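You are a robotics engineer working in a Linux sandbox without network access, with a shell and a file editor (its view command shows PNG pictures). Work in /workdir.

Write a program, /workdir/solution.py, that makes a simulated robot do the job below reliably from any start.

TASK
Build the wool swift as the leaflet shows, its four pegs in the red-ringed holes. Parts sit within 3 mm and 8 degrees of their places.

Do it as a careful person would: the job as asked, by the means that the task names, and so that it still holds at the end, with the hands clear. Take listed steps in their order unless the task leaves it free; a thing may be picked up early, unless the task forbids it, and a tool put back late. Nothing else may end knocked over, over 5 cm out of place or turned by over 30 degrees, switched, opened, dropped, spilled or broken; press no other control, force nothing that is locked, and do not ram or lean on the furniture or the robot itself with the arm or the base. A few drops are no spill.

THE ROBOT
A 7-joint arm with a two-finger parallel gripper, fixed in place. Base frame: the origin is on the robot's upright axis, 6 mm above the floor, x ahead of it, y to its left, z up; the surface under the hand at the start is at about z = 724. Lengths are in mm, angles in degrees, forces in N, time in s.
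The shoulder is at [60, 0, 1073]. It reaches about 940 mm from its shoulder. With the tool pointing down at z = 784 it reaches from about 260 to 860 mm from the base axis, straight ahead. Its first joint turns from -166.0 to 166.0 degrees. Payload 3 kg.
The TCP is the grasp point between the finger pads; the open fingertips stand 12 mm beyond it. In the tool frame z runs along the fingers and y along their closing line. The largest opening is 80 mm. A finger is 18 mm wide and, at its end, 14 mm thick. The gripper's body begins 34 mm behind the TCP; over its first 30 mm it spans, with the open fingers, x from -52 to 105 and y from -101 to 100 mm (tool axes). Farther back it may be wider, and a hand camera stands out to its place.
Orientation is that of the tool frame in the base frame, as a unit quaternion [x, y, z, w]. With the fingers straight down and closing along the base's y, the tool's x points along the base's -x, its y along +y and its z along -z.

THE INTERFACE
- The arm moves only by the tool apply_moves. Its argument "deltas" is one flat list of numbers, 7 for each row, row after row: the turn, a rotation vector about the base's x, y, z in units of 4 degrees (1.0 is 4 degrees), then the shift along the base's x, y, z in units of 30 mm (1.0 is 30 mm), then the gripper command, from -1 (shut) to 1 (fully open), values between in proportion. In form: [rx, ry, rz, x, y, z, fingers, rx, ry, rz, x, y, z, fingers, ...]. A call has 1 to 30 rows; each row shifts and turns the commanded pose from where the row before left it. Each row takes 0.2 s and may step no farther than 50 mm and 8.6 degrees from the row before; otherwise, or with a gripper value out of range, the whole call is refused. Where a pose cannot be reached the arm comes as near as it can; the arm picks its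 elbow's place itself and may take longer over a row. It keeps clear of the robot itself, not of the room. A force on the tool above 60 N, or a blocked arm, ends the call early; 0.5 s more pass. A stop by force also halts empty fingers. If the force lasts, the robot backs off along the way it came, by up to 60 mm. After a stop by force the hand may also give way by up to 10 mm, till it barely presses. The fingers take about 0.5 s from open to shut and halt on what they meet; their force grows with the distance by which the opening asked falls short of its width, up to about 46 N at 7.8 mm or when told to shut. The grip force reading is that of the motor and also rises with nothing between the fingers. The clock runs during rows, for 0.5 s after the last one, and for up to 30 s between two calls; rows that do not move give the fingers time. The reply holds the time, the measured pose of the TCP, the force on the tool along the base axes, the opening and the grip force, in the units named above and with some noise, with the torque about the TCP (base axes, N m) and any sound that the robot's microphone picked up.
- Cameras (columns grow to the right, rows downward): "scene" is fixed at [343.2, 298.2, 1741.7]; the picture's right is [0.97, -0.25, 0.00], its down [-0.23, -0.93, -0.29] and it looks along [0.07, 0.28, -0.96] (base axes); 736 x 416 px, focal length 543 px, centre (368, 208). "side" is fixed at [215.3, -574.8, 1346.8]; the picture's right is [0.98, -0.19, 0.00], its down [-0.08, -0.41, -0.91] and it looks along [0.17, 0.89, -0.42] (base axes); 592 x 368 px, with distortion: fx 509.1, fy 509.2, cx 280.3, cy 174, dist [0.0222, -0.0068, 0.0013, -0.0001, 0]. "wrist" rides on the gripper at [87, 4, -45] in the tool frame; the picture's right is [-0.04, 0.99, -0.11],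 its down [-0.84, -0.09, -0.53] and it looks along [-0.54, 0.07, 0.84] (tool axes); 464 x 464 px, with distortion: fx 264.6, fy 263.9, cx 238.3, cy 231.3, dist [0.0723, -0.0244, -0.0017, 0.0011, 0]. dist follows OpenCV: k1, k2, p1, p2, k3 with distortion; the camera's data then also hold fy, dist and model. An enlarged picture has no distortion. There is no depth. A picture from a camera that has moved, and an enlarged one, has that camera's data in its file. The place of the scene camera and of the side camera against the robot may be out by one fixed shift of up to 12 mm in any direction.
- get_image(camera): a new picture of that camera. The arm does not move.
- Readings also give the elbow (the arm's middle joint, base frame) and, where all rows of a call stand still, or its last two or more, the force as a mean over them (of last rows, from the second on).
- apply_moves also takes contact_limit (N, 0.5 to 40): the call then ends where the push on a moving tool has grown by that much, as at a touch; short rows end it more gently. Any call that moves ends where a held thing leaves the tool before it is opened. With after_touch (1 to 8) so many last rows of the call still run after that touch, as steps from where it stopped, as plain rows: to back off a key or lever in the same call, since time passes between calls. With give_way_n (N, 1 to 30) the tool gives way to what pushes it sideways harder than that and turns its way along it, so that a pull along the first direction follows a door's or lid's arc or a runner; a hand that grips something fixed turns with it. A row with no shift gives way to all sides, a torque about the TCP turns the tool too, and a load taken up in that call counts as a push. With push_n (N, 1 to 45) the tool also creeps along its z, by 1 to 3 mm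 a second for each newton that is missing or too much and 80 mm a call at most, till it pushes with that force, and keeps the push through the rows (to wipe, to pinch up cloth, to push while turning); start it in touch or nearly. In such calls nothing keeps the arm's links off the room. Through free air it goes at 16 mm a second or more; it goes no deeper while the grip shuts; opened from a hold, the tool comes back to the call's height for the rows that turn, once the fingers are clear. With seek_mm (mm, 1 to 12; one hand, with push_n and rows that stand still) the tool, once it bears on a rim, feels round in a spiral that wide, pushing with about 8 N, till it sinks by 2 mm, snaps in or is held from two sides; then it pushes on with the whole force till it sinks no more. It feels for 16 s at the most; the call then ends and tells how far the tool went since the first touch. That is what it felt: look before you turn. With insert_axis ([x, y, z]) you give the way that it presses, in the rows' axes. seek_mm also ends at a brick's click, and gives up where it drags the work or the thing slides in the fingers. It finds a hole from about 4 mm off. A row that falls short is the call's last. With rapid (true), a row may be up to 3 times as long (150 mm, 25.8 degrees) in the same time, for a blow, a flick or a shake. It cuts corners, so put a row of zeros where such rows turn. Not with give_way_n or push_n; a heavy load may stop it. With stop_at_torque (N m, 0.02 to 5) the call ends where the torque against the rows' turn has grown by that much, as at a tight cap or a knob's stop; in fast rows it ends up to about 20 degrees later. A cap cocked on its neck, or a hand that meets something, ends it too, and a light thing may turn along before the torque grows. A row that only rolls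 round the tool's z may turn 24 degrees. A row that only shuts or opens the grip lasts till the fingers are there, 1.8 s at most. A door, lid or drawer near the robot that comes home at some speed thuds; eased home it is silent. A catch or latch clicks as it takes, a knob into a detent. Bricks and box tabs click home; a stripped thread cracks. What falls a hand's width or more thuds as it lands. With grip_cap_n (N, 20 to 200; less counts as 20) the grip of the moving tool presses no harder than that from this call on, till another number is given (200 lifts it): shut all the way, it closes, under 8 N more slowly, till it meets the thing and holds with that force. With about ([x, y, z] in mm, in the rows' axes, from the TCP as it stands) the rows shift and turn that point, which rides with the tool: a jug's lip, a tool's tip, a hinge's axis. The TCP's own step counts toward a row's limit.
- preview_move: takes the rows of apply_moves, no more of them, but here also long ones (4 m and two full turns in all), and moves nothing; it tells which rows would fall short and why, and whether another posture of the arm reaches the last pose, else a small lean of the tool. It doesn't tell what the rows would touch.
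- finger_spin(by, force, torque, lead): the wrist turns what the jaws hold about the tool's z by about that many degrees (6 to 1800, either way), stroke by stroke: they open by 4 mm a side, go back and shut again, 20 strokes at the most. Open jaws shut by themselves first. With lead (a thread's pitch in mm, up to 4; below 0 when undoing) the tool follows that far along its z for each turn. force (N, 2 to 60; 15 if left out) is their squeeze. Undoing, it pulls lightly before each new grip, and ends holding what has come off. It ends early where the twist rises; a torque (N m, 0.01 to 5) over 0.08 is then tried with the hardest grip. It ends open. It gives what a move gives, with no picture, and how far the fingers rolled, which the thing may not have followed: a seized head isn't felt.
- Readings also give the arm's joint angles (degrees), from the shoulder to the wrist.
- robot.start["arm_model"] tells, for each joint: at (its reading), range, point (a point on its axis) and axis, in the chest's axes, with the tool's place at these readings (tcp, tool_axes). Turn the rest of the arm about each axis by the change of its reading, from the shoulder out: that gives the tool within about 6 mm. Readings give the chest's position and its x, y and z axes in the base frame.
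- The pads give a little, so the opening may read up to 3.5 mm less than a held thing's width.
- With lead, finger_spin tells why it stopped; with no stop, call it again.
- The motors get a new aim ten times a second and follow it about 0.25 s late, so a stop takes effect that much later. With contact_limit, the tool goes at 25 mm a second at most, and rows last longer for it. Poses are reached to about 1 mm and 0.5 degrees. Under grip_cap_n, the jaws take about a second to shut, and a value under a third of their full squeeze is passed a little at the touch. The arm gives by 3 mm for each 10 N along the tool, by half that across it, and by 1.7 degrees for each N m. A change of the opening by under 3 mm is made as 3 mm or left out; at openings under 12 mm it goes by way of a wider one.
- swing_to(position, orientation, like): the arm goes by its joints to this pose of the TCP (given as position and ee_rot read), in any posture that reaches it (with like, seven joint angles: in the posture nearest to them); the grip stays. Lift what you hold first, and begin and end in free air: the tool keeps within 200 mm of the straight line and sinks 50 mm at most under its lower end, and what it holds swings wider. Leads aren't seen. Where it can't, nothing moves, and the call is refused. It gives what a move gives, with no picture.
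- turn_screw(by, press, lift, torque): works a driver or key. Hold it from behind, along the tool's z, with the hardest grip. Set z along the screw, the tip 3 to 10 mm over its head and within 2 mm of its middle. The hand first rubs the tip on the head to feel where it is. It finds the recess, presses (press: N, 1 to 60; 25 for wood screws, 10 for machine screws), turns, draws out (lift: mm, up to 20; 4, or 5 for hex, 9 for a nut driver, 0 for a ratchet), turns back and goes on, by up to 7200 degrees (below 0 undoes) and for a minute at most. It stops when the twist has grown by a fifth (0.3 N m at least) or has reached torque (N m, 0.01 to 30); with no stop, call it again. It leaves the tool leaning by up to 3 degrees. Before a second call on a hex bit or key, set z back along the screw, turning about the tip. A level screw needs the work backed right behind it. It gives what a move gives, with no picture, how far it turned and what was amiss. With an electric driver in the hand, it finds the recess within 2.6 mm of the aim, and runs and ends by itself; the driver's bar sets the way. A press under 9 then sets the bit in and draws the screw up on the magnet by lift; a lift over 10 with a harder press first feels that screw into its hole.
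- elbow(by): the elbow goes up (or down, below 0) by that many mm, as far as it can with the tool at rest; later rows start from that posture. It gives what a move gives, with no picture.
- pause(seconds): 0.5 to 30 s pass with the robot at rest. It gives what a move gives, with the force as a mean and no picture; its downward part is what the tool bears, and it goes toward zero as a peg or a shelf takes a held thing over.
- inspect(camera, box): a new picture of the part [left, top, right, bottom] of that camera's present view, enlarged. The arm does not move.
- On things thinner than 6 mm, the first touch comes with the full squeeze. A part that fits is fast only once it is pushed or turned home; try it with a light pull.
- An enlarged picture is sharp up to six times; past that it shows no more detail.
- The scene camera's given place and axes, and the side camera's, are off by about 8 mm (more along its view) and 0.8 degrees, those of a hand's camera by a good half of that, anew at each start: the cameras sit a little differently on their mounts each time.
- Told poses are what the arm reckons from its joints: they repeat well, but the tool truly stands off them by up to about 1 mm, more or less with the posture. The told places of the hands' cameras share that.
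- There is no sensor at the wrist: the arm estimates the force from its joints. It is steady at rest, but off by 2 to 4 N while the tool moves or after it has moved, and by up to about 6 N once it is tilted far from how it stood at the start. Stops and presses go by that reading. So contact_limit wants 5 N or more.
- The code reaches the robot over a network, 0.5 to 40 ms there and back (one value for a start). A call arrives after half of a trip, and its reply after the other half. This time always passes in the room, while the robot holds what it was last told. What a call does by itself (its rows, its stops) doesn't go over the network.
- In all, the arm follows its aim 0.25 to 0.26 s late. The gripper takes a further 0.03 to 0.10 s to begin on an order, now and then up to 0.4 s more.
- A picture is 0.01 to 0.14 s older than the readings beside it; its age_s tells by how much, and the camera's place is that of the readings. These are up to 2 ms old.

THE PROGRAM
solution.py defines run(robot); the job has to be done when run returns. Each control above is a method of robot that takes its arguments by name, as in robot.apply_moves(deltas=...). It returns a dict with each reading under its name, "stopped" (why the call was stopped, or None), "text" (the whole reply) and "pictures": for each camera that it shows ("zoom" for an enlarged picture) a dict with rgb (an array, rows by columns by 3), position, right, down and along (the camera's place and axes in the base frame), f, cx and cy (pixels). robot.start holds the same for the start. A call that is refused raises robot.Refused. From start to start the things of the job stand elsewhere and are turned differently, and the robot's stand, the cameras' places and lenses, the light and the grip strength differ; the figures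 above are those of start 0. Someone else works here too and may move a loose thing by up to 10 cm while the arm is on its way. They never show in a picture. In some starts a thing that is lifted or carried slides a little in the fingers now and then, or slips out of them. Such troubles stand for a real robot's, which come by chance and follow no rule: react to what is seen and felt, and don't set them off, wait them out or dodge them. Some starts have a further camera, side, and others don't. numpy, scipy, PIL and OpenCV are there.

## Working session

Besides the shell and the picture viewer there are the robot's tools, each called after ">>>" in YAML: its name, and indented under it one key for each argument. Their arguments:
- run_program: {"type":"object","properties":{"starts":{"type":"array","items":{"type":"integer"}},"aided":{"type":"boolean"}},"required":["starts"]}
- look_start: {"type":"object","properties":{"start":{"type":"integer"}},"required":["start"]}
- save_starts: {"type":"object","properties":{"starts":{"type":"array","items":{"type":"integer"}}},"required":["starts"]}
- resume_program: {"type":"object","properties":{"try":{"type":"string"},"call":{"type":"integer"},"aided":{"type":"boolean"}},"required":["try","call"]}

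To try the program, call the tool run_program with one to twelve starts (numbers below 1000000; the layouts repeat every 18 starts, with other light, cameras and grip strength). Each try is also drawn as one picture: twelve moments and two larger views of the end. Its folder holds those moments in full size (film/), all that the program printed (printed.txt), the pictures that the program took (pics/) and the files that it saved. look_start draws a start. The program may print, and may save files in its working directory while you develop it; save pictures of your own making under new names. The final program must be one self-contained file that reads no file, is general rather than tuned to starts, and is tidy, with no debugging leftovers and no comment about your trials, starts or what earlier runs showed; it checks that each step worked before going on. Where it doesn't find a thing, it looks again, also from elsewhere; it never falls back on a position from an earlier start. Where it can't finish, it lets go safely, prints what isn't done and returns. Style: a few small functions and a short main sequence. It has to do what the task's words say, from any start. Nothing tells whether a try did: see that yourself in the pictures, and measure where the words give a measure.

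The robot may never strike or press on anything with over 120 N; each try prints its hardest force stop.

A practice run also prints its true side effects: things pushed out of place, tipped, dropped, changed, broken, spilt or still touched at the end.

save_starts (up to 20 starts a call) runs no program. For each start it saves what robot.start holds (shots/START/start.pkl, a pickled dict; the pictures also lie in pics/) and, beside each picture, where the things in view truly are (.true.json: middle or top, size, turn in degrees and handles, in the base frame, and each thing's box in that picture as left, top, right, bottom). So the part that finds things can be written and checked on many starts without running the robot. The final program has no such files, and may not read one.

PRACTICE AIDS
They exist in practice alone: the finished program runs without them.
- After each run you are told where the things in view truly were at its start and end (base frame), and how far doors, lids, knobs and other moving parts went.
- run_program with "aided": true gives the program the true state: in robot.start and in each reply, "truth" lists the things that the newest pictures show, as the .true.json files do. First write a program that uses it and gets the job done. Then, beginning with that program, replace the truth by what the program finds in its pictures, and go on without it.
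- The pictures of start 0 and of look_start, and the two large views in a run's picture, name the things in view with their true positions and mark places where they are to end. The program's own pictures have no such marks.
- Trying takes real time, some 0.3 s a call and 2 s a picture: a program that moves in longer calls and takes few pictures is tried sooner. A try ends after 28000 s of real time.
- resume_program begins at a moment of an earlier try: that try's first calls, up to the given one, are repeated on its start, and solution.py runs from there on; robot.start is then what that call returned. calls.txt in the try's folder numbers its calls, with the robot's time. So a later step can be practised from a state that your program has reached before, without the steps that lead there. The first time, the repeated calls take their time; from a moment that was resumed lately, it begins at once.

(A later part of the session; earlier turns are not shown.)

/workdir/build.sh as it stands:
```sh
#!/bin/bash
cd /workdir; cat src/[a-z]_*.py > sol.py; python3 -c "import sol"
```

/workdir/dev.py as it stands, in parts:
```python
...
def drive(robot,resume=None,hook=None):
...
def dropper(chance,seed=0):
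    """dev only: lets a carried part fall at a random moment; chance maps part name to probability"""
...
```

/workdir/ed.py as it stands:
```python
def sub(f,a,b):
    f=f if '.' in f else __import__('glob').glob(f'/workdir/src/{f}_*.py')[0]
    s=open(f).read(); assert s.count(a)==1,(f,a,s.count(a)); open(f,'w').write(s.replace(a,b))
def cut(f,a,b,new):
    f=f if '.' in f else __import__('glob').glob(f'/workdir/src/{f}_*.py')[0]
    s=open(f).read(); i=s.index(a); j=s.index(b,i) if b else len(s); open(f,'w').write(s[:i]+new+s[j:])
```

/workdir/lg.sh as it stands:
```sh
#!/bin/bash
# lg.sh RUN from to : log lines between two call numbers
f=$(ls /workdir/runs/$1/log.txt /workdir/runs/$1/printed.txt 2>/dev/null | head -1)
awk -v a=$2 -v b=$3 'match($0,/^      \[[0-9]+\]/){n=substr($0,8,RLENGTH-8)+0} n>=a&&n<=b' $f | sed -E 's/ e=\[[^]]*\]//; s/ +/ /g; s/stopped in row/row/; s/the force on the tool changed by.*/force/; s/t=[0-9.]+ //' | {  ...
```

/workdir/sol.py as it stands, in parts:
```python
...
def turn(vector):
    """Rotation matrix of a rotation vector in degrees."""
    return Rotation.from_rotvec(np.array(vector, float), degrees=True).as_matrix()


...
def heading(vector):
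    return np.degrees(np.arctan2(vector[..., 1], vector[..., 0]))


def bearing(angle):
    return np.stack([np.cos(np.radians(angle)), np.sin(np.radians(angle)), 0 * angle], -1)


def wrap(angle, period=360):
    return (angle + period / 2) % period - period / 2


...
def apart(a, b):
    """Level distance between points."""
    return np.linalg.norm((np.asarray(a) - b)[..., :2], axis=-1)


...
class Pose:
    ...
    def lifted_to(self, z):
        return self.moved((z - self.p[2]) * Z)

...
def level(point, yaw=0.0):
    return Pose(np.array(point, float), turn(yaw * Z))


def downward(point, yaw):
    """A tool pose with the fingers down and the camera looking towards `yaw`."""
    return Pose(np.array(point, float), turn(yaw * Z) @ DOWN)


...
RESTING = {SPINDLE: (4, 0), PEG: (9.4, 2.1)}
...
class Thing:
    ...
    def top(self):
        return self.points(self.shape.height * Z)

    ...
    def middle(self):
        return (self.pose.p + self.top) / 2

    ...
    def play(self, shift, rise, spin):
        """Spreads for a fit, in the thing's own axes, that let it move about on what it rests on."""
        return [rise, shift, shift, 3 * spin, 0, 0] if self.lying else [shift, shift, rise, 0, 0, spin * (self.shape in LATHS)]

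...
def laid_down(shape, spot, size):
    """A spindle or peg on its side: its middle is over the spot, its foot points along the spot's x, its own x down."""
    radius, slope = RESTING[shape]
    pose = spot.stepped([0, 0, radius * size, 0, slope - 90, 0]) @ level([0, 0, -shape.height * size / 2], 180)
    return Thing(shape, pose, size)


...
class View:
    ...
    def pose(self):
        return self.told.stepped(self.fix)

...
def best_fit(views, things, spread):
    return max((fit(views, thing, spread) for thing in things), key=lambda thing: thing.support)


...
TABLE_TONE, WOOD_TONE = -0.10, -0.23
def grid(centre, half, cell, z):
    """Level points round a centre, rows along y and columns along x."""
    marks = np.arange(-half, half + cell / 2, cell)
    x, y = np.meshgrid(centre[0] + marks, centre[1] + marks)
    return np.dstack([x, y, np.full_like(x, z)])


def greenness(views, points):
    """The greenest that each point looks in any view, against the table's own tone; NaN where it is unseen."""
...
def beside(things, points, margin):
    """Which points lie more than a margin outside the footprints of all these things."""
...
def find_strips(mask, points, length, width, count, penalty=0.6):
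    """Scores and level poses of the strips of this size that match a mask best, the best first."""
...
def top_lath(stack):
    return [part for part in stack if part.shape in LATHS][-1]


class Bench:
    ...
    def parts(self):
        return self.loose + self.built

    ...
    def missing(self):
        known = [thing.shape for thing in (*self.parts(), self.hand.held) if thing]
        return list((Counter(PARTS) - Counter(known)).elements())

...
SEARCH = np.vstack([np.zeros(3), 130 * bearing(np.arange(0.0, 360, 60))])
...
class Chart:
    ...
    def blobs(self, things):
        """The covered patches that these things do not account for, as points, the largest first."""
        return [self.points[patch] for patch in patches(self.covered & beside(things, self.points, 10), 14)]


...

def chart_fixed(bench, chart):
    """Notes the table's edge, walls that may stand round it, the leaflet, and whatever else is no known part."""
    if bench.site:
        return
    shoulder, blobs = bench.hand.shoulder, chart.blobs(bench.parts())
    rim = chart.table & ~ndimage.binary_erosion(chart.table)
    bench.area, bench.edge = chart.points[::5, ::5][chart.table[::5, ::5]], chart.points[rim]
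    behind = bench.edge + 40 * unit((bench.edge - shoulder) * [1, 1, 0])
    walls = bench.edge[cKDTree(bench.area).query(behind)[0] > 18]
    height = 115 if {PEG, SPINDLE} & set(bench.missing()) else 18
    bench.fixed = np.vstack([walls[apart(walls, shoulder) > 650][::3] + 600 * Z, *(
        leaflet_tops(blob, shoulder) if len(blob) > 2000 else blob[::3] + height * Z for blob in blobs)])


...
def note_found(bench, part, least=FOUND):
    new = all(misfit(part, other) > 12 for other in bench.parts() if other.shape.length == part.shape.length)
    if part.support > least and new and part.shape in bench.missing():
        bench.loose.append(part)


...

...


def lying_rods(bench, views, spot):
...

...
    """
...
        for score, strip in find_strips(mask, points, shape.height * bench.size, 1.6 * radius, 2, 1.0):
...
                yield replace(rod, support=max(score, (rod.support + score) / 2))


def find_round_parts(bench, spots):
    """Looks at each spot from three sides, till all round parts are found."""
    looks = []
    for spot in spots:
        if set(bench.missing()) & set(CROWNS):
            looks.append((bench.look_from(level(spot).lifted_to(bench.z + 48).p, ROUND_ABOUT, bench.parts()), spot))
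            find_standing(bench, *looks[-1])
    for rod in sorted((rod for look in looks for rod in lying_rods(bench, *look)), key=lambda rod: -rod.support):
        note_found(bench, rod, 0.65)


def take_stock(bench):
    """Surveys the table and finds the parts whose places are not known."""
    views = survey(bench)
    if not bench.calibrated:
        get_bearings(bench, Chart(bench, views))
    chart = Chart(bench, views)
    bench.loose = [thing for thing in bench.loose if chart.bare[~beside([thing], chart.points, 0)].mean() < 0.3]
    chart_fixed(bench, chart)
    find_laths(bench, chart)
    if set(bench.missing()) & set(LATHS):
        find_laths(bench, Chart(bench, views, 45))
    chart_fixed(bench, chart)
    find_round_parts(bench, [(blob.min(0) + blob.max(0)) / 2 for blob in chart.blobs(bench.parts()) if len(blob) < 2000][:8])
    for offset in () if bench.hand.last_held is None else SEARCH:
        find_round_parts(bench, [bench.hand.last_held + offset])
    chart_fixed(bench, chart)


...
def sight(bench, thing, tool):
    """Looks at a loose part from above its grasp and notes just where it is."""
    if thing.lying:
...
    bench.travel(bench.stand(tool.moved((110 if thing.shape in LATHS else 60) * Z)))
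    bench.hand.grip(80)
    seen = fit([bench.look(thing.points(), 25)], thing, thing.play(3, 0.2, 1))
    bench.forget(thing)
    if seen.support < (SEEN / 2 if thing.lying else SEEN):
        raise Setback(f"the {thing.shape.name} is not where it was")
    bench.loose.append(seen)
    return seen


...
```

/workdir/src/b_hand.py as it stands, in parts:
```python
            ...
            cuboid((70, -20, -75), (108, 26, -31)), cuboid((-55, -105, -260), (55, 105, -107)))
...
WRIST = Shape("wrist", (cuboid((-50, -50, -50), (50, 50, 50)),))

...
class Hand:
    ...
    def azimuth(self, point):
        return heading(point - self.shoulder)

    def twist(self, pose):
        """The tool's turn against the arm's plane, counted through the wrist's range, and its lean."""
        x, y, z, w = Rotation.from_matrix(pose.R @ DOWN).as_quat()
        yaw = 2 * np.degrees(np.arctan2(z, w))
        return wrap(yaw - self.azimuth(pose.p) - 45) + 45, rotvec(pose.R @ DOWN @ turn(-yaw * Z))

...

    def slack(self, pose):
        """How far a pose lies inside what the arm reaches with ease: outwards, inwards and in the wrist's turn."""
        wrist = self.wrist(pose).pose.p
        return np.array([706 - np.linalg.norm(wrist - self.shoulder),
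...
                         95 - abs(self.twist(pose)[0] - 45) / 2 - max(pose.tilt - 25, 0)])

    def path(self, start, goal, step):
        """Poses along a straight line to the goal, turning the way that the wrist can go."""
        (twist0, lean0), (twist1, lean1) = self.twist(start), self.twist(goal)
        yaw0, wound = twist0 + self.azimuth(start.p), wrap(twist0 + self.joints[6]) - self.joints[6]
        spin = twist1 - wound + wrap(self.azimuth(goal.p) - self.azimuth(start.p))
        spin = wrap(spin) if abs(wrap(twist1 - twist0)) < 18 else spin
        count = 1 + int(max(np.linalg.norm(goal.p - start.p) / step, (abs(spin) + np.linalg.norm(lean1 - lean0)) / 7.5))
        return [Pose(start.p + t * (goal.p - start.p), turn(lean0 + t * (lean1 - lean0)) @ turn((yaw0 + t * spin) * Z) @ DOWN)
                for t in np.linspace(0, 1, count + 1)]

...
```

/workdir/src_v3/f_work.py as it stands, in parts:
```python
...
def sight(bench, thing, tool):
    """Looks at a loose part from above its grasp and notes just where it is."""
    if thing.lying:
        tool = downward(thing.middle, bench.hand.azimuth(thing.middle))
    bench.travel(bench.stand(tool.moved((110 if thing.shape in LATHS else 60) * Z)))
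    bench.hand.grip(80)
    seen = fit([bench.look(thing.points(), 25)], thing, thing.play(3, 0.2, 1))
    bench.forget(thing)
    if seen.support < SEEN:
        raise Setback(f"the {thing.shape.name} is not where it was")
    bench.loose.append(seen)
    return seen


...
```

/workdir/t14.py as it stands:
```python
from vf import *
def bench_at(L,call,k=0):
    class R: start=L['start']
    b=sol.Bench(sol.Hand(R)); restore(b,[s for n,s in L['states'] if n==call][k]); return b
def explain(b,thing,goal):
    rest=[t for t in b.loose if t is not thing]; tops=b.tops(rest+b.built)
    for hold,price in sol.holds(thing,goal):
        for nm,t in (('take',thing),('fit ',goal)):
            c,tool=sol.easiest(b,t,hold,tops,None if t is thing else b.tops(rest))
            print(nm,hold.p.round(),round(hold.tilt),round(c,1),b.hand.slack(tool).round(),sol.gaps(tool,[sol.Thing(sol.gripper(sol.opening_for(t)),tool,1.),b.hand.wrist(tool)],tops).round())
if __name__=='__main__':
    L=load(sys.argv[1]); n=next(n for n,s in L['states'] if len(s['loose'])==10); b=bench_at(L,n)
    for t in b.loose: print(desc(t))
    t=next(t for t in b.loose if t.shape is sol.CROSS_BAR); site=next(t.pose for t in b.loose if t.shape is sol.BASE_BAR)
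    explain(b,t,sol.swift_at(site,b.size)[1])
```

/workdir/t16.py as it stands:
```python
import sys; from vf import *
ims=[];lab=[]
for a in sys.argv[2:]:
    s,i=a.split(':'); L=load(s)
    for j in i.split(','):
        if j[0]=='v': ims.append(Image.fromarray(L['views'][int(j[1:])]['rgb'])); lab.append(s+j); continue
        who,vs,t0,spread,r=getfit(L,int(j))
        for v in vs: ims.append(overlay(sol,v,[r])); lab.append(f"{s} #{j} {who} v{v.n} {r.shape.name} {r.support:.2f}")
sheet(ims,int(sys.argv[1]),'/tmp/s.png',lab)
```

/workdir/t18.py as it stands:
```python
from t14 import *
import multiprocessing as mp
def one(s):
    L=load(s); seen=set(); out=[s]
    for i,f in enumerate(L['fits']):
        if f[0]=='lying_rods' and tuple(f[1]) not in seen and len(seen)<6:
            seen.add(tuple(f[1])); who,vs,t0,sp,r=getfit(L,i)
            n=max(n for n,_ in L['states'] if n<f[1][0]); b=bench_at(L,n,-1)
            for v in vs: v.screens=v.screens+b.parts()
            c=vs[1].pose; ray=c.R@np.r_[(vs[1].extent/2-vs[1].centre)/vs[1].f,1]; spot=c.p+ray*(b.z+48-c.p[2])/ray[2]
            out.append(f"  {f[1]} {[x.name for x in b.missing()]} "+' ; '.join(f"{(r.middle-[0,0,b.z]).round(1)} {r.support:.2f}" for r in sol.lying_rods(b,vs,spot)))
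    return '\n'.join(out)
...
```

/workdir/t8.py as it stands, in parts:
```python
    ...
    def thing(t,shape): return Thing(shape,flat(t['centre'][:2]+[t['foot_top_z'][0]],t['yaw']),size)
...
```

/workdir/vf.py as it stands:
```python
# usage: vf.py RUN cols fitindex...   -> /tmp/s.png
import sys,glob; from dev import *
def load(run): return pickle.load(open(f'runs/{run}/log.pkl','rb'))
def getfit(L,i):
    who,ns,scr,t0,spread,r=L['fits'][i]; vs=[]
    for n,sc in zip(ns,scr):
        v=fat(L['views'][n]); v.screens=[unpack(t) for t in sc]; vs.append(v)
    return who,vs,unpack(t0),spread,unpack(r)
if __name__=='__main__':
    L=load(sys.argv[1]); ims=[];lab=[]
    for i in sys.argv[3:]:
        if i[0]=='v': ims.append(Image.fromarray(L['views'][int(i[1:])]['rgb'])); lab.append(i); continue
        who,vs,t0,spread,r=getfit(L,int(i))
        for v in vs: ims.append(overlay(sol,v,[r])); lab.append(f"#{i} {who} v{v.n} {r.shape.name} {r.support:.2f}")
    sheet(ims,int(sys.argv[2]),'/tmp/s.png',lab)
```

View /tmp/s.png

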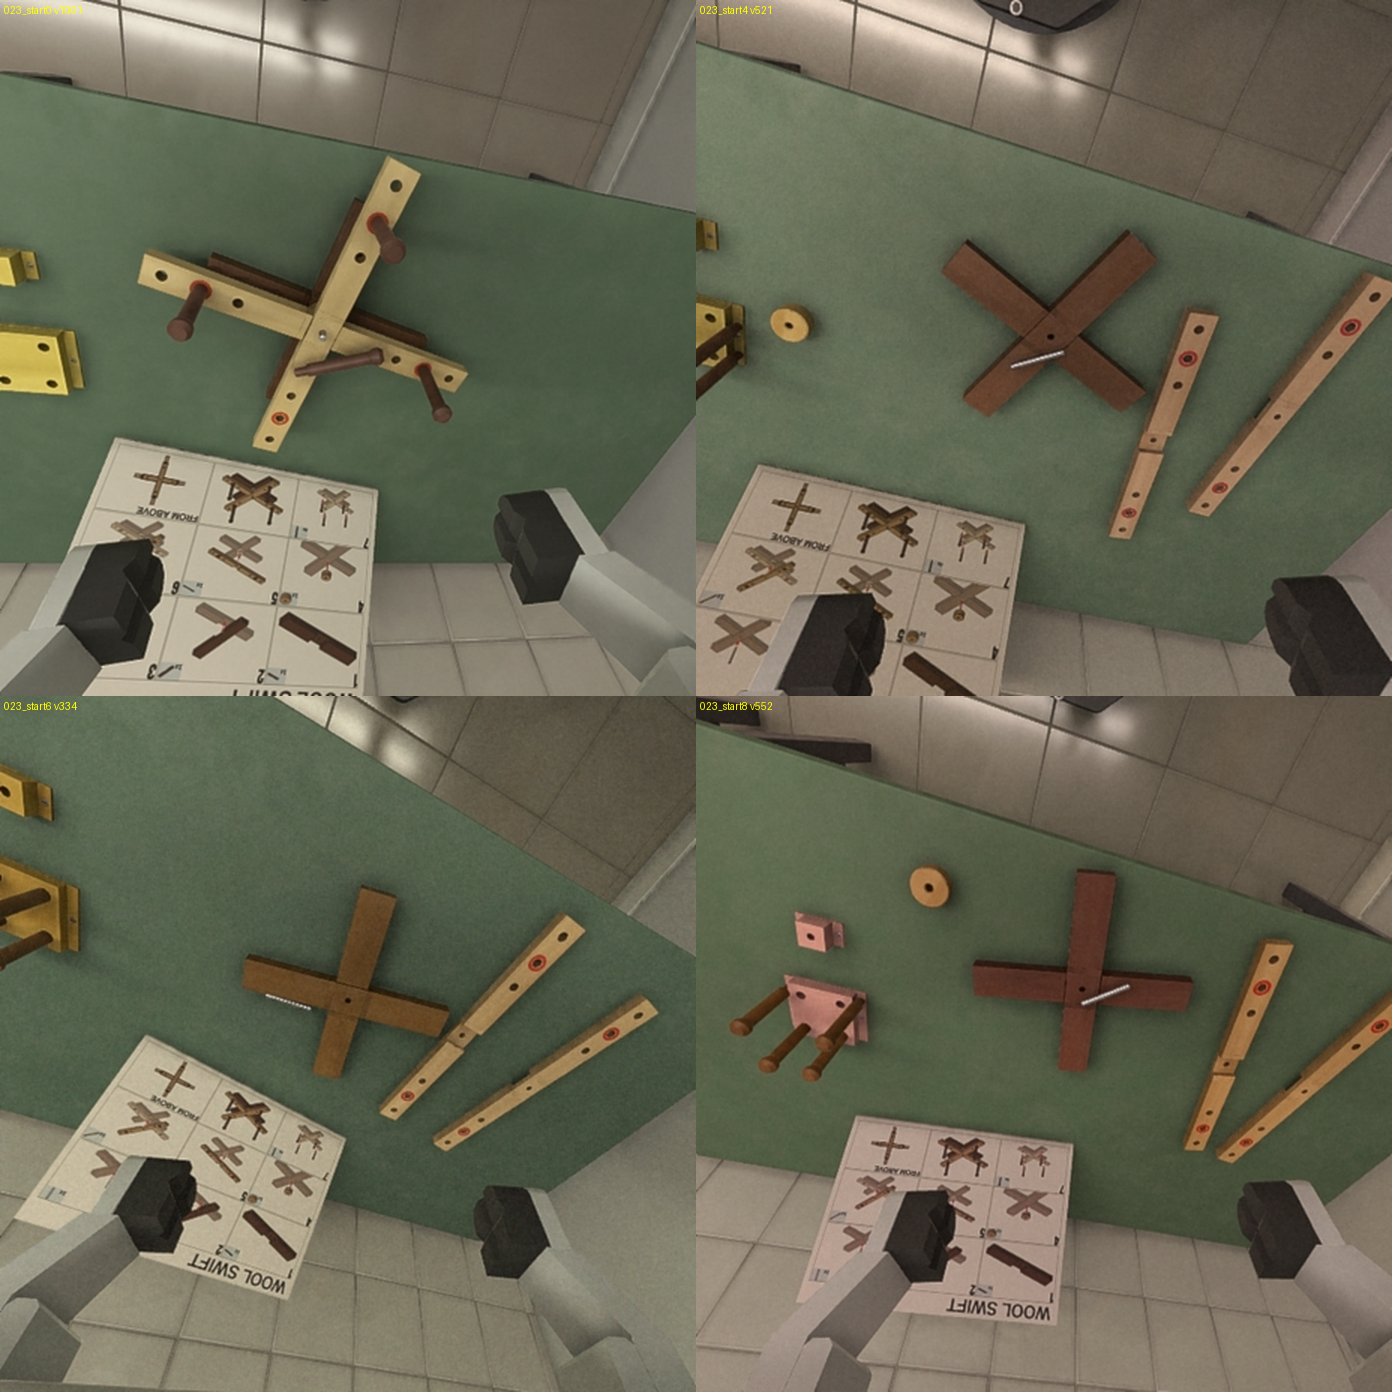

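```bash
cd /workdir && cat > /tmp/e.py <<'E'
import sys; sys.path.insert(0,'/workdir')
from ed import *
cut('d','def lying_rods','def find_round_parts','''def unlike(green, tone):
    """How far, from 0 to 1, each cell differs from a surface of this tone."""
    return np.nan_to_num(np.clip(1.4 * np.abs(green - tone) / -min(TABLE_TONE, 0.4 * tone) - 0.4, 0, 1), nan=0.3)


def lying_rods(bench, views, spot):
    """What may be a missing peg or spindle on its side, on the table or on the swift.

    Its patch of colour may count alone, as the spindle's edges mirror the table.
    """
    for shape, under in product(set(RESTING) & set(bench.missing()), [None, top_lath(bench.built)] if bench.built else [None]):
        radius, floor = RESTING[shape][0], under.top[2] + 0.6 if under else bench.z
        points = grid(spot, 130, 1.5, floor + radius)
        green = greenness(views, points)
        wood = green[~beside([under] if under else [], points, -4) & ~np.isnan(green)]
        mask = np.minimum(unlike(green, 0), unlike(green, np.median(wood)) if len(wood) else not under)
        for score, strip in find_strips(mask, points, shape.height * bench.size, 1.6 * radius, 2, 1.0):
            ways = [laid_down(shape, strip.lifted_to(floor) @ level([0, 0, 0], spin), bench.size) for spin in (0, 180)]
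            rod = best_fit(views, ways, ways[0].play(radius / 2, 0.2, 1.5))
            if not under or not beside(bench.built, rod.middle, 0.3 * shape.height):
                yield replace(rod, support=max(score, (rod.support + score) / 2))


''')
sub('f','''        tool = downward(thing.middle, bench.hand.azimuth(thing.middle))
''','''        ahead = bench.hand.azimuth(thing.middle) + 30
        tool = downward(thing.middle, ahead + wrap(heading(thing.pose.R[:, 2]) - ahead, 180))
''')
cut('b','    def slack','    def path','''    def bend(self, pose):
        """The wrist's bend: the angle from the forearm down to the fingers."""
        reach, along = self.wrist(pose).pose.p - self.shoulder, pose.R[:, 2]
        span = np.linalg.norm(reach)
        droop = np.arccos(min((FOREARM ** 2 + span ** 2 - UPPER_LINK ** 2) / (2 * FOREARM * span), 1))
        lean = np.arctan2(along @ bearing(heading(reach)), -along[2])
        return 78 + np.degrees(np.arcsin(reach[2] / span) - droop - lean)

    def slack(self, pose):
        """How far a pose lies inside what the arm reaches with ease: outwards, inwards and in the wrist's turn."""
        wrist = self.wrist(pose).pose.p
        return np.array([706 - np.linalg.norm(wrist - self.shoulder),
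                         min(apart(wrist, self.shoulder) - 162, 2 * (self.bend(pose) + 20)),
                         95 - abs(self.twist(pose)[0] - 45) / 2 - max(pose.tilt - 25, 0)])

''')
sub('b','WRIST = Shape','UPPER_LINK, FOREARM = 327, 393\nWRIST = Shape')
sub('t18.py',"[f'021_start{s}' for s in (19,24,26,27,29,13,17,20,33,34)]","sys.argv[1:]")
sub('t18.py',"r.middle[:2].round(1)","(r.middle-[0,0,b.z]).round(1)")
sub('t18.py',"mp.Pool(4)","mp.Pool(2)")
E
python3 /tmp/e.py && ./build.sh && python3 t18.py 023_start4 023_start8 023_start6 021_start26 021_start27 021_start20 021_start33; ./lg.sh 023_start7 190 232 | grep -v find_standing | cut -c1-150 | tail -32
```

```text
023_start4
  [466, 468, 470] ['spindle'] [605.3 247.8   3.9] 0.54
  [508, 510, 512] ['spindle'] [332.5 553.2  24.2] 0.90
023_start8
  [146, 148, 150] ['spindle'] [619.4 429.3   3.9] 0.45
  [210, 212, 214] ['spindle'] [620.1 429.8   3.9] 0.46
  [274, 276, 278] ['spindle'] [620.2 429.7   3.9] 0.46
  [362, 364, 366] ['spindle', 'spacer disc', 'lower arm', 'upper arm', 'peg', 'peg', 'peg', 'peg'] [352.4 200.9   3.9] 0.57 ; [317.1 227.8   9.3] 0.47
  [421, 423, 425] ['spindle'] [620.1 429.9   3.9] 0.46
  [491, 493, 495] ['spindle'] [620.4 430.1   3.9] 0.46
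023_start6
  [131, 133, 135] ['spindle'] [640.3 265.9   4. ] 0.61
  [137, 139, 141] ['spindle'] [462.1 483.9   4. ] 0.83 ; [453.5 484.3  24.4] 0.66
  [164, 166, 168] ['spindle'] [639.9 266.    4. ] 0.54
  [170, 172, 174] ['spindle'] [462.  483.8   3.9] 0.79 ; [452.8 484.8  24.4] 0.64
  [197, 199, 201] ['spindle'] [639.1 265.8   4. ] 0.51
  [203, 205, 207] ['spindle'] [461.7 484.1   4. ] 0.81 ; [454.2 483.6  24.4] 0.69
021_start26
  [147, 149, 151] ['spindle'] [339.2 506.5   4. ] 0.90 ; [334.7 499.7  24.3] 0.50
  [153, 155, 157] ['spindle'] [620.2 428.7   3.9] 0.46
  [159, 161, 163] ['spindle'] 
  [165, 167, 169] ['spindle'] [339.3 506.5   4. ] 0.88
  [171, 173, 175] ['spindle'] 
  [207, 209, 211] ['spindle'] [339.2 506.6   3.9] 0.90
021_start27
  [148, 150, 152] ['spindle'] [638.  -23.5   3.9] 0.99
  [154, 156, 158] ['spindle'] 
  [160, 162, 164] ['spindle'] 
  [191, 193, 195] ['spindle'] [638.2 -23.5   3.9] 0.98
  [197, 199, 201] ['spindle'] [ 641.6 -365.6    3.9] 0.46
  [203, 205, 207] ['spindle'] 
021_start20
  [297, 299, 301] ['peg'] [396.6 291.3   8.7] 0.81 ; [503.9 466.   63.9] 0.53
  [303, 305, 307] ['peg'] [640.  301.5   8.9] 0.50
  [309, 311, 313] ['peg'] [638.7 298.3   8.7] 0.58
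  [315, 317, 319] ['peg'] [396.8 291.5   8.8] 0.96
  [321, 323, 325] ['peg'] 
  [381, 383, 385] ['peg'] [572.2 445.1   8.8] 0.86
021_start33
  [248, 250, 252] ['peg'] [409.2 695.2   9.4] 0.79
  [254, 256, 258] ['peg'] [627.  282.8   9.2] 0.48 ; [579.4 294.4   9.1] 0.49
  [260, 262, 264] ['peg'] [577.6 292.8   9. ] 0.52 ; [627.7 287.2   9.1] 0.46
  [289, 291, 293] ['peg', 'peg'] [409.3 695.3   9.3] 0.78
  [295, 297, 299] ['peg', 'peg'] [630.1 286.6   9. ] 0.49 ; [579.3 294.3   9.1] 0.48
  [301, 303, 305] ['peg', 'peg'] [576.2 293.7   9.1] 0.52 ; [631.  289.    9.2] 0.47
 [190] apply n=12 p=[304.9, 723.0, 1009.0] F=[0.9, 0.4, -0.1] w=80.1 
 [192] apply n=5 p=[293.6, 740.3, 878.5] F=[-0.1, 1.4, 0.0] w=80.1 
 fit#83 find_laths [191, 193] lower arm p=[305.17 723.51 731.61] yaw=33.1 tilsup=0.98 d=[ 0.83 -0.87 -0.59] [0. 0. 0.62]
 [194] apply n=23 p=[694.4, 240.9, 940.9] F=[0.7, 0.7, -1.9] w=80.1 
 [196] apply n=10 p=[696.8, 260.7, 941.1] F=[1.8, -0.9, -0.3] w=80.1 
 [198] apply n=9 p=[680.3, 273.3, 941.3] F=[0.3, -1.6, -0.1] w=80.1 
 [200] apply n=18 p=[597.4, 163.0, 940.6] F=[0.8, 0.4, 0.0] w=80.1 
 [202] apply n=10 p=[600.9, 183.1, 940.7] F=[1.3, -0.2, -0.1] w=80.1 
 [204] apply n=10 p=[585.8, 195.1, 940.8] F=[2.6, -0.6, -0.2] w=80.1 
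 fit#92 lying_rods [201, 203, 205] spindle p=[667.71 305.36 735.92] yaw=-171.4 tilsup=0.47 d=[ 0.02 -2. 2.26] [-1.21 0. 0. ]
 fit#93 lying_rods [201, 203, 205] spindle p=[618.13 265.49 735.91] yaw=8.6 tilsup=0.49 d=[ 0.03 0.55 -2.3 ] [-1.51 0. 0. ]
 [206] apply n=13 p=[455.4, 487.4, 940.6] F=[2.6, -1.6, -1.1] w=80.1 
 [208] apply n=10 p=[448.7, 506.0, 941.0] F=[1.3, 0.0, -0.1] w=80.1 
 [210] apply n=10 p=[429.0, 508.4, 940.7] F=[0.1, -0.4, -0.3] w=80.1 
 [212] apply n=19 p=[585.8, 485.5, 940.8] F=[0.1, -0.5, -1.3] w=80.1 
 [214] apply n=10 p=[579.9, 504.9, 940.8] F=[2.0, 0.1, -0.7] w=80.1 
 [216] apply n=10 p=[561.6, 509.9, 941.2] F=[0.6, 0.5, 0.0] w=80.1 
 [218] apply n=16 p=[520.6, 601.3, 941.2] F=[2.0, -2.0, -0.8] w=80.1 
 [220] apply n=10 p=[512.9, 619.2, 941.2] F=[1.0, 0.1, -0.8] w=80.1 
 [222] apply n=10 p=[493.1, 621.6, 941.0] F=[1.5, -0.6, 0.9] w=80.1 
 [224] apply n=16 p=[391.2, 602.7, 941.3] F=[0.2, -0.1, -2.0] w=80.1 
 [226] apply n=9 p=[379.4, 620.2, 941.1] F=[1.3, -0.6, -2.3] w=80.1 
 [228] apply n=10 p=[360.3, 619.4, 940.6] F=[1.6, -0.1, 0.3] w=80.1 
 fit#110 lying_rods [225, 227, 229] spindle p=[291.46 690.51 735.95] yaw=178.6 tilsup=0.25 d=[-0.01 -0.77 0.02] [ 2.47 0. -0. ]
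 fit#111 lying_rods [225, 227, 229] spindle p=[235.36 661.17 735.95] yaw=-1.4 tilsup=0.99 d=[-0.01 0.64 0.24] [-5.13 0. 0. ]
 [230] apply n=8 p=[262.0, 678.1, 796.7] F=[1.1, -1.4, -0.6] w=80.1 
 fit#112 sight [231] spindle p=[235.95 662.74 735.93] yaw=-1.4 tilsup=0.00 d=[0.02 1.01 1.35] [-0.56 0. -0. ]
Setback with the spindle: the spindle is not where it was
== call 231: step 2 spindle
 [232] apply n=9 p=[261.6, 677.3, 1082.4] F=[1.8, -0.5, -1.1] w=80.1 
```

```bash
cd /workdir && cat > t18.py <<'E'
from t14 import *
import multiprocessing as mp
def one(a):
    s,lo,hi=a.split(':'); L=load(s); seen=set(); out=[s]
    for i,f in enumerate(L['fits']):
        if f[0] in('lying_rods','find_standing') and tuple(f[1]) not in seen and int(lo)<f[1][0]<int(hi):
            seen.add(tuple(f[1])); who,vs,t0,sp,r=getfit(L,i)
            n=max(n for n,_ in L['states'] if n<f[1][0]); b=bench_at(L,n,-1)
            c=vs[1].pose; ray=c.R@np.r_[(vs[1].extent/2-vs[1].centre)/vs[1].f,1]; spot=c.p+ray*(b.z+48-c.p[2])/ray[2]
            R=list(sol.lying_rods(b,vs,spot))
            if R: out.append(f"  {f[1]} {[x.name for x in b.missing()]} "+' ; '.join(f"{(r.middle-[0,0,b.z]).round(1)} {r.support:.2f}" for r in R))
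    return '\n'.join(out)
with mp.Pool(2) as p: print('\n'.join(p.map(one,sys.argv[1:])))
E
python3 t18.py 023_start0:542:615 023_start4:111:177 023_start8:132:198 023_start7:112:300; python3 t16.py 3 023_start7:111,v207,v209,v211
```

```text
023_start0
  [563, 565, 567] ['peg'] [674.5 342.    9.2] 0.47
  [569, 571, 573] ['peg'] [383.6 570.9  66.7] 0.82
  [575, 577, 579] ['peg'] [383.6 570.9  66.8] 0.87
023_start4
  [137, 139, 141] ['spindle'] [333.1 559.5  24.2] 0.96
  [161, 163, 165] ['spindle'] [332.9 563.   24.2] 0.70
  [167, 169, 171] ['spindle'] [333.2 553.1  24.2] 0.90
  [173, 175, 177] ['spindle'] [330.6 554.5  24.2] 0.84
023_start8
  [146, 148, 150] ['spindle'] [619.4 429.3   3.9] 0.45
  [158, 160, 162] ['spindle'] [233.4 520.4  24.3] 0.99
  [164, 166, 168] ['spindle'] [236.7 520.   24.3] 0.60
  [182, 184, 186] ['spindle'] [236.5 520.5  24.3] 0.99
  [188, 190, 192] ['spindle'] [234.3 514.6  24.2] 0.97
  [194, 196, 198] ['spindle'] [233.4 514.8  24.3] 0.88
023_start7
  [132, 134, 136] ['spindle'] [642.7 284.9   3.7] 0.62
  [138, 140, 142] ['spindle'] [441.7 495.3  23. ] 0.65
  [162, 164, 166] ['spindle'] [198.5 606.6   3.8] 0.78 ; [378.1 423.6  23. ] 0.52
  [201, 203, 205] ['spindle', 'lower arm'] [642.9 285.6   3.7] 0.49
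  [207, 209, 211] ['spindle', 'lower arm'] [442.5 493.7  23. ] 0.71
  [225, 227, 229] ['spindle', 'lower arm'] [260.9 677.6   3.7] 0.72
  [253, 255, 257] ['spindle'] [645.3 287.    3.7] 0.56
  [259, 261, 263] ['spindle'] [441.9 495.4  23. ] 0.69
  [277, 279, 281] ['spindle'] [263.7 679.4   3.7] 0.70
  [283, 285, 287] ['spindle'] [379.2 424.7  23. ] 0.51
  [289, 291, 293] ['spindle'] [453.4 500.3   3.7] 0.74 ; [443.8 498.5  23. ] 0.72 ; [377.7 423.9  23. ] 0.58
```

View /tmp/s.png

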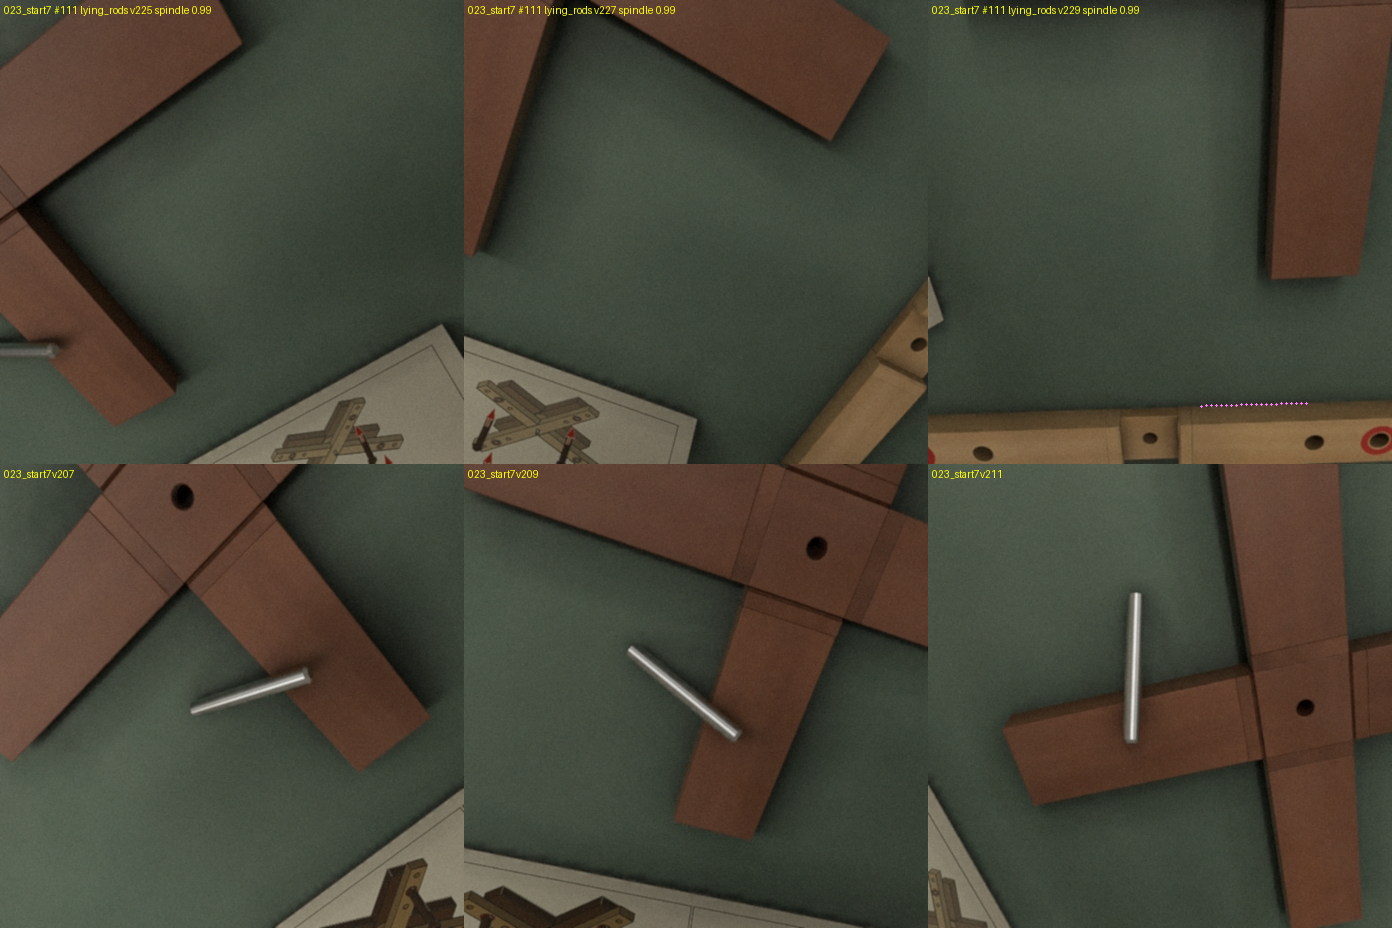

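```bash
cd /workdir && cat > /tmp/e.py <<'E'
import sys; sys.path.insert(0,'/workdir')
from ed import *
sub('d','support=max(score, (rod.support + score) / 2))','support=score + 0.1 * rod.support)')
sub('d',"Its patch of colour may count alone, as","Its patch of colour counts more than its outline, as")
sub('d','def find_round_parts(bench, spots):','def find_round_parts(bench, spots, least):')
sub('d','till all round parts are found."""','till all round parts are found; fallen ones need the least support given."""')
sub('d','note_found(bench, rod, 0.65)','note_found(bench, rod, least)')
cut('d','    find_round_parts(bench, [(blob.min','    chart_fixed(bench, chart)','''    spots = [(blob.min(0) + blob.max(0)) / 2 for blob in chart.blobs(bench.parts()) if len(blob) < 2000][:8]
    search = [] if bench.hand.last_held is None else list(bench.hand.last_held + SEARCH)
    find_round_parts(bench, spots + search[:1], 0.85)
    find_round_parts(bench, search + spots, 0.62)
''')
sub('d','    search = [] if','    nearby = [] if'); sub('d','spots + search[:1]','spots + nearby[:1]'); sub('d','search + spots','nearby + spots')
E
python3 /tmp/e.py && ./build.sh && python3 t18.py 023_start0:542:615  023_start7:112:170 021_start20:290:390 021_start33:240:270 023_start6:120:143 021_start13:280:310 023_start9:317:500| cut -c1-150
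```

```text
023_start0
  [563, 565, 567] ['peg'] [674.5 342.    9.2] 0.50
  [569, 571, 573] ['peg'] [383.6 570.9  66.7] 0.83
  [575, 577, 579] ['peg'] [383.6 570.9  66.8] 0.90
023_start7
  [132, 134, 136] ['spindle'] [642.7 284.9   3.7] 0.56
  [138, 140, 142] ['spindle'] [441.7 495.3  23. ] 0.70
  [162, 164, 166] ['spindle'] [198.5 606.6   3.8] 0.72 ; [378.1 423.6  23. ] 0.56
021_start20
  [297, 299, 301] ['peg'] [396.6 291.3   8.7] 0.72 ; [503.9 466.   63.9] 0.58
  [303, 305, 307] ['peg'] [639.9 301.4   8.7] 0.50
  [309, 311, 313] ['peg'] [637.3 299.7   8.9] 0.52
  [315, 317, 319] ['peg'] [396.8 291.5   8.8] 1.06 ; [424.2 418.8   8.9] 0.52
  [381, 383, 385] ['peg'] [572.2 445.1   8.8] 0.76
  [387, 389, 391] ['peg'] [577.4 429.1   9. ] 0.72 ; [639.3 301.    8.8] 0.50
021_start33
  [248, 250, 252] ['peg'] [409.2 695.2   9.4] 0.79
  [254, 256, 258] ['peg'] [625.3 350.1   9. ] 0.52 ; [579.4 294.4   9.1] 0.50
  [260, 262, 264] ['peg'] [577.7 292.7   9. ] 0.51
023_start6
  [131, 133, 135] ['spindle'] [640.3 265.9   4. ] 0.58
  [137, 139, 141] ['spindle'] [462.1 483.9   4. ] 0.89 ; [453.5 484.3  24.4] 0.73
021_start13
  [285, 287, 289] ['peg'] [191.9 486.4   9.8] 0.63
  [297, 299, 301] ['peg'] [672.9 232.1  10. ] 0.51
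  [303, 305, 307] ['peg'] [191.9 486.1   9.7] 0.98
023_start9
  [332, 334, 336] ['peg'] [ 598.1 -299.6    9.1] 0.51
  [422, 424, 426] ['peg'] [ 606.1 -390.8    9.1] 0.68 ; [ 562.8 -341.9    9.1] 0.55
  [428, 430, 432] ['peg'] [ 509.2 -198.2    9.2] 1.00
  [495, 497, 499] ['peg'] [541.9 228.4   9.1] 0.97
```

```bash
cd /workdir && cat > inj.py <<'E'
import sys; sys.path.insert(0,'/workdir')
from dev import *
def run(robot):
    sol.TRIES_PER_STEP=7
    drive(robot,hook=dropper({'spindle':0.6,'peg':0.35,'base bar':.3,'cross bar':.4,'spacer disc':.4,'lower arm':.4,'upper arm':.4}))
E
cp inj.py solution.py
```

```text
(no output)
```

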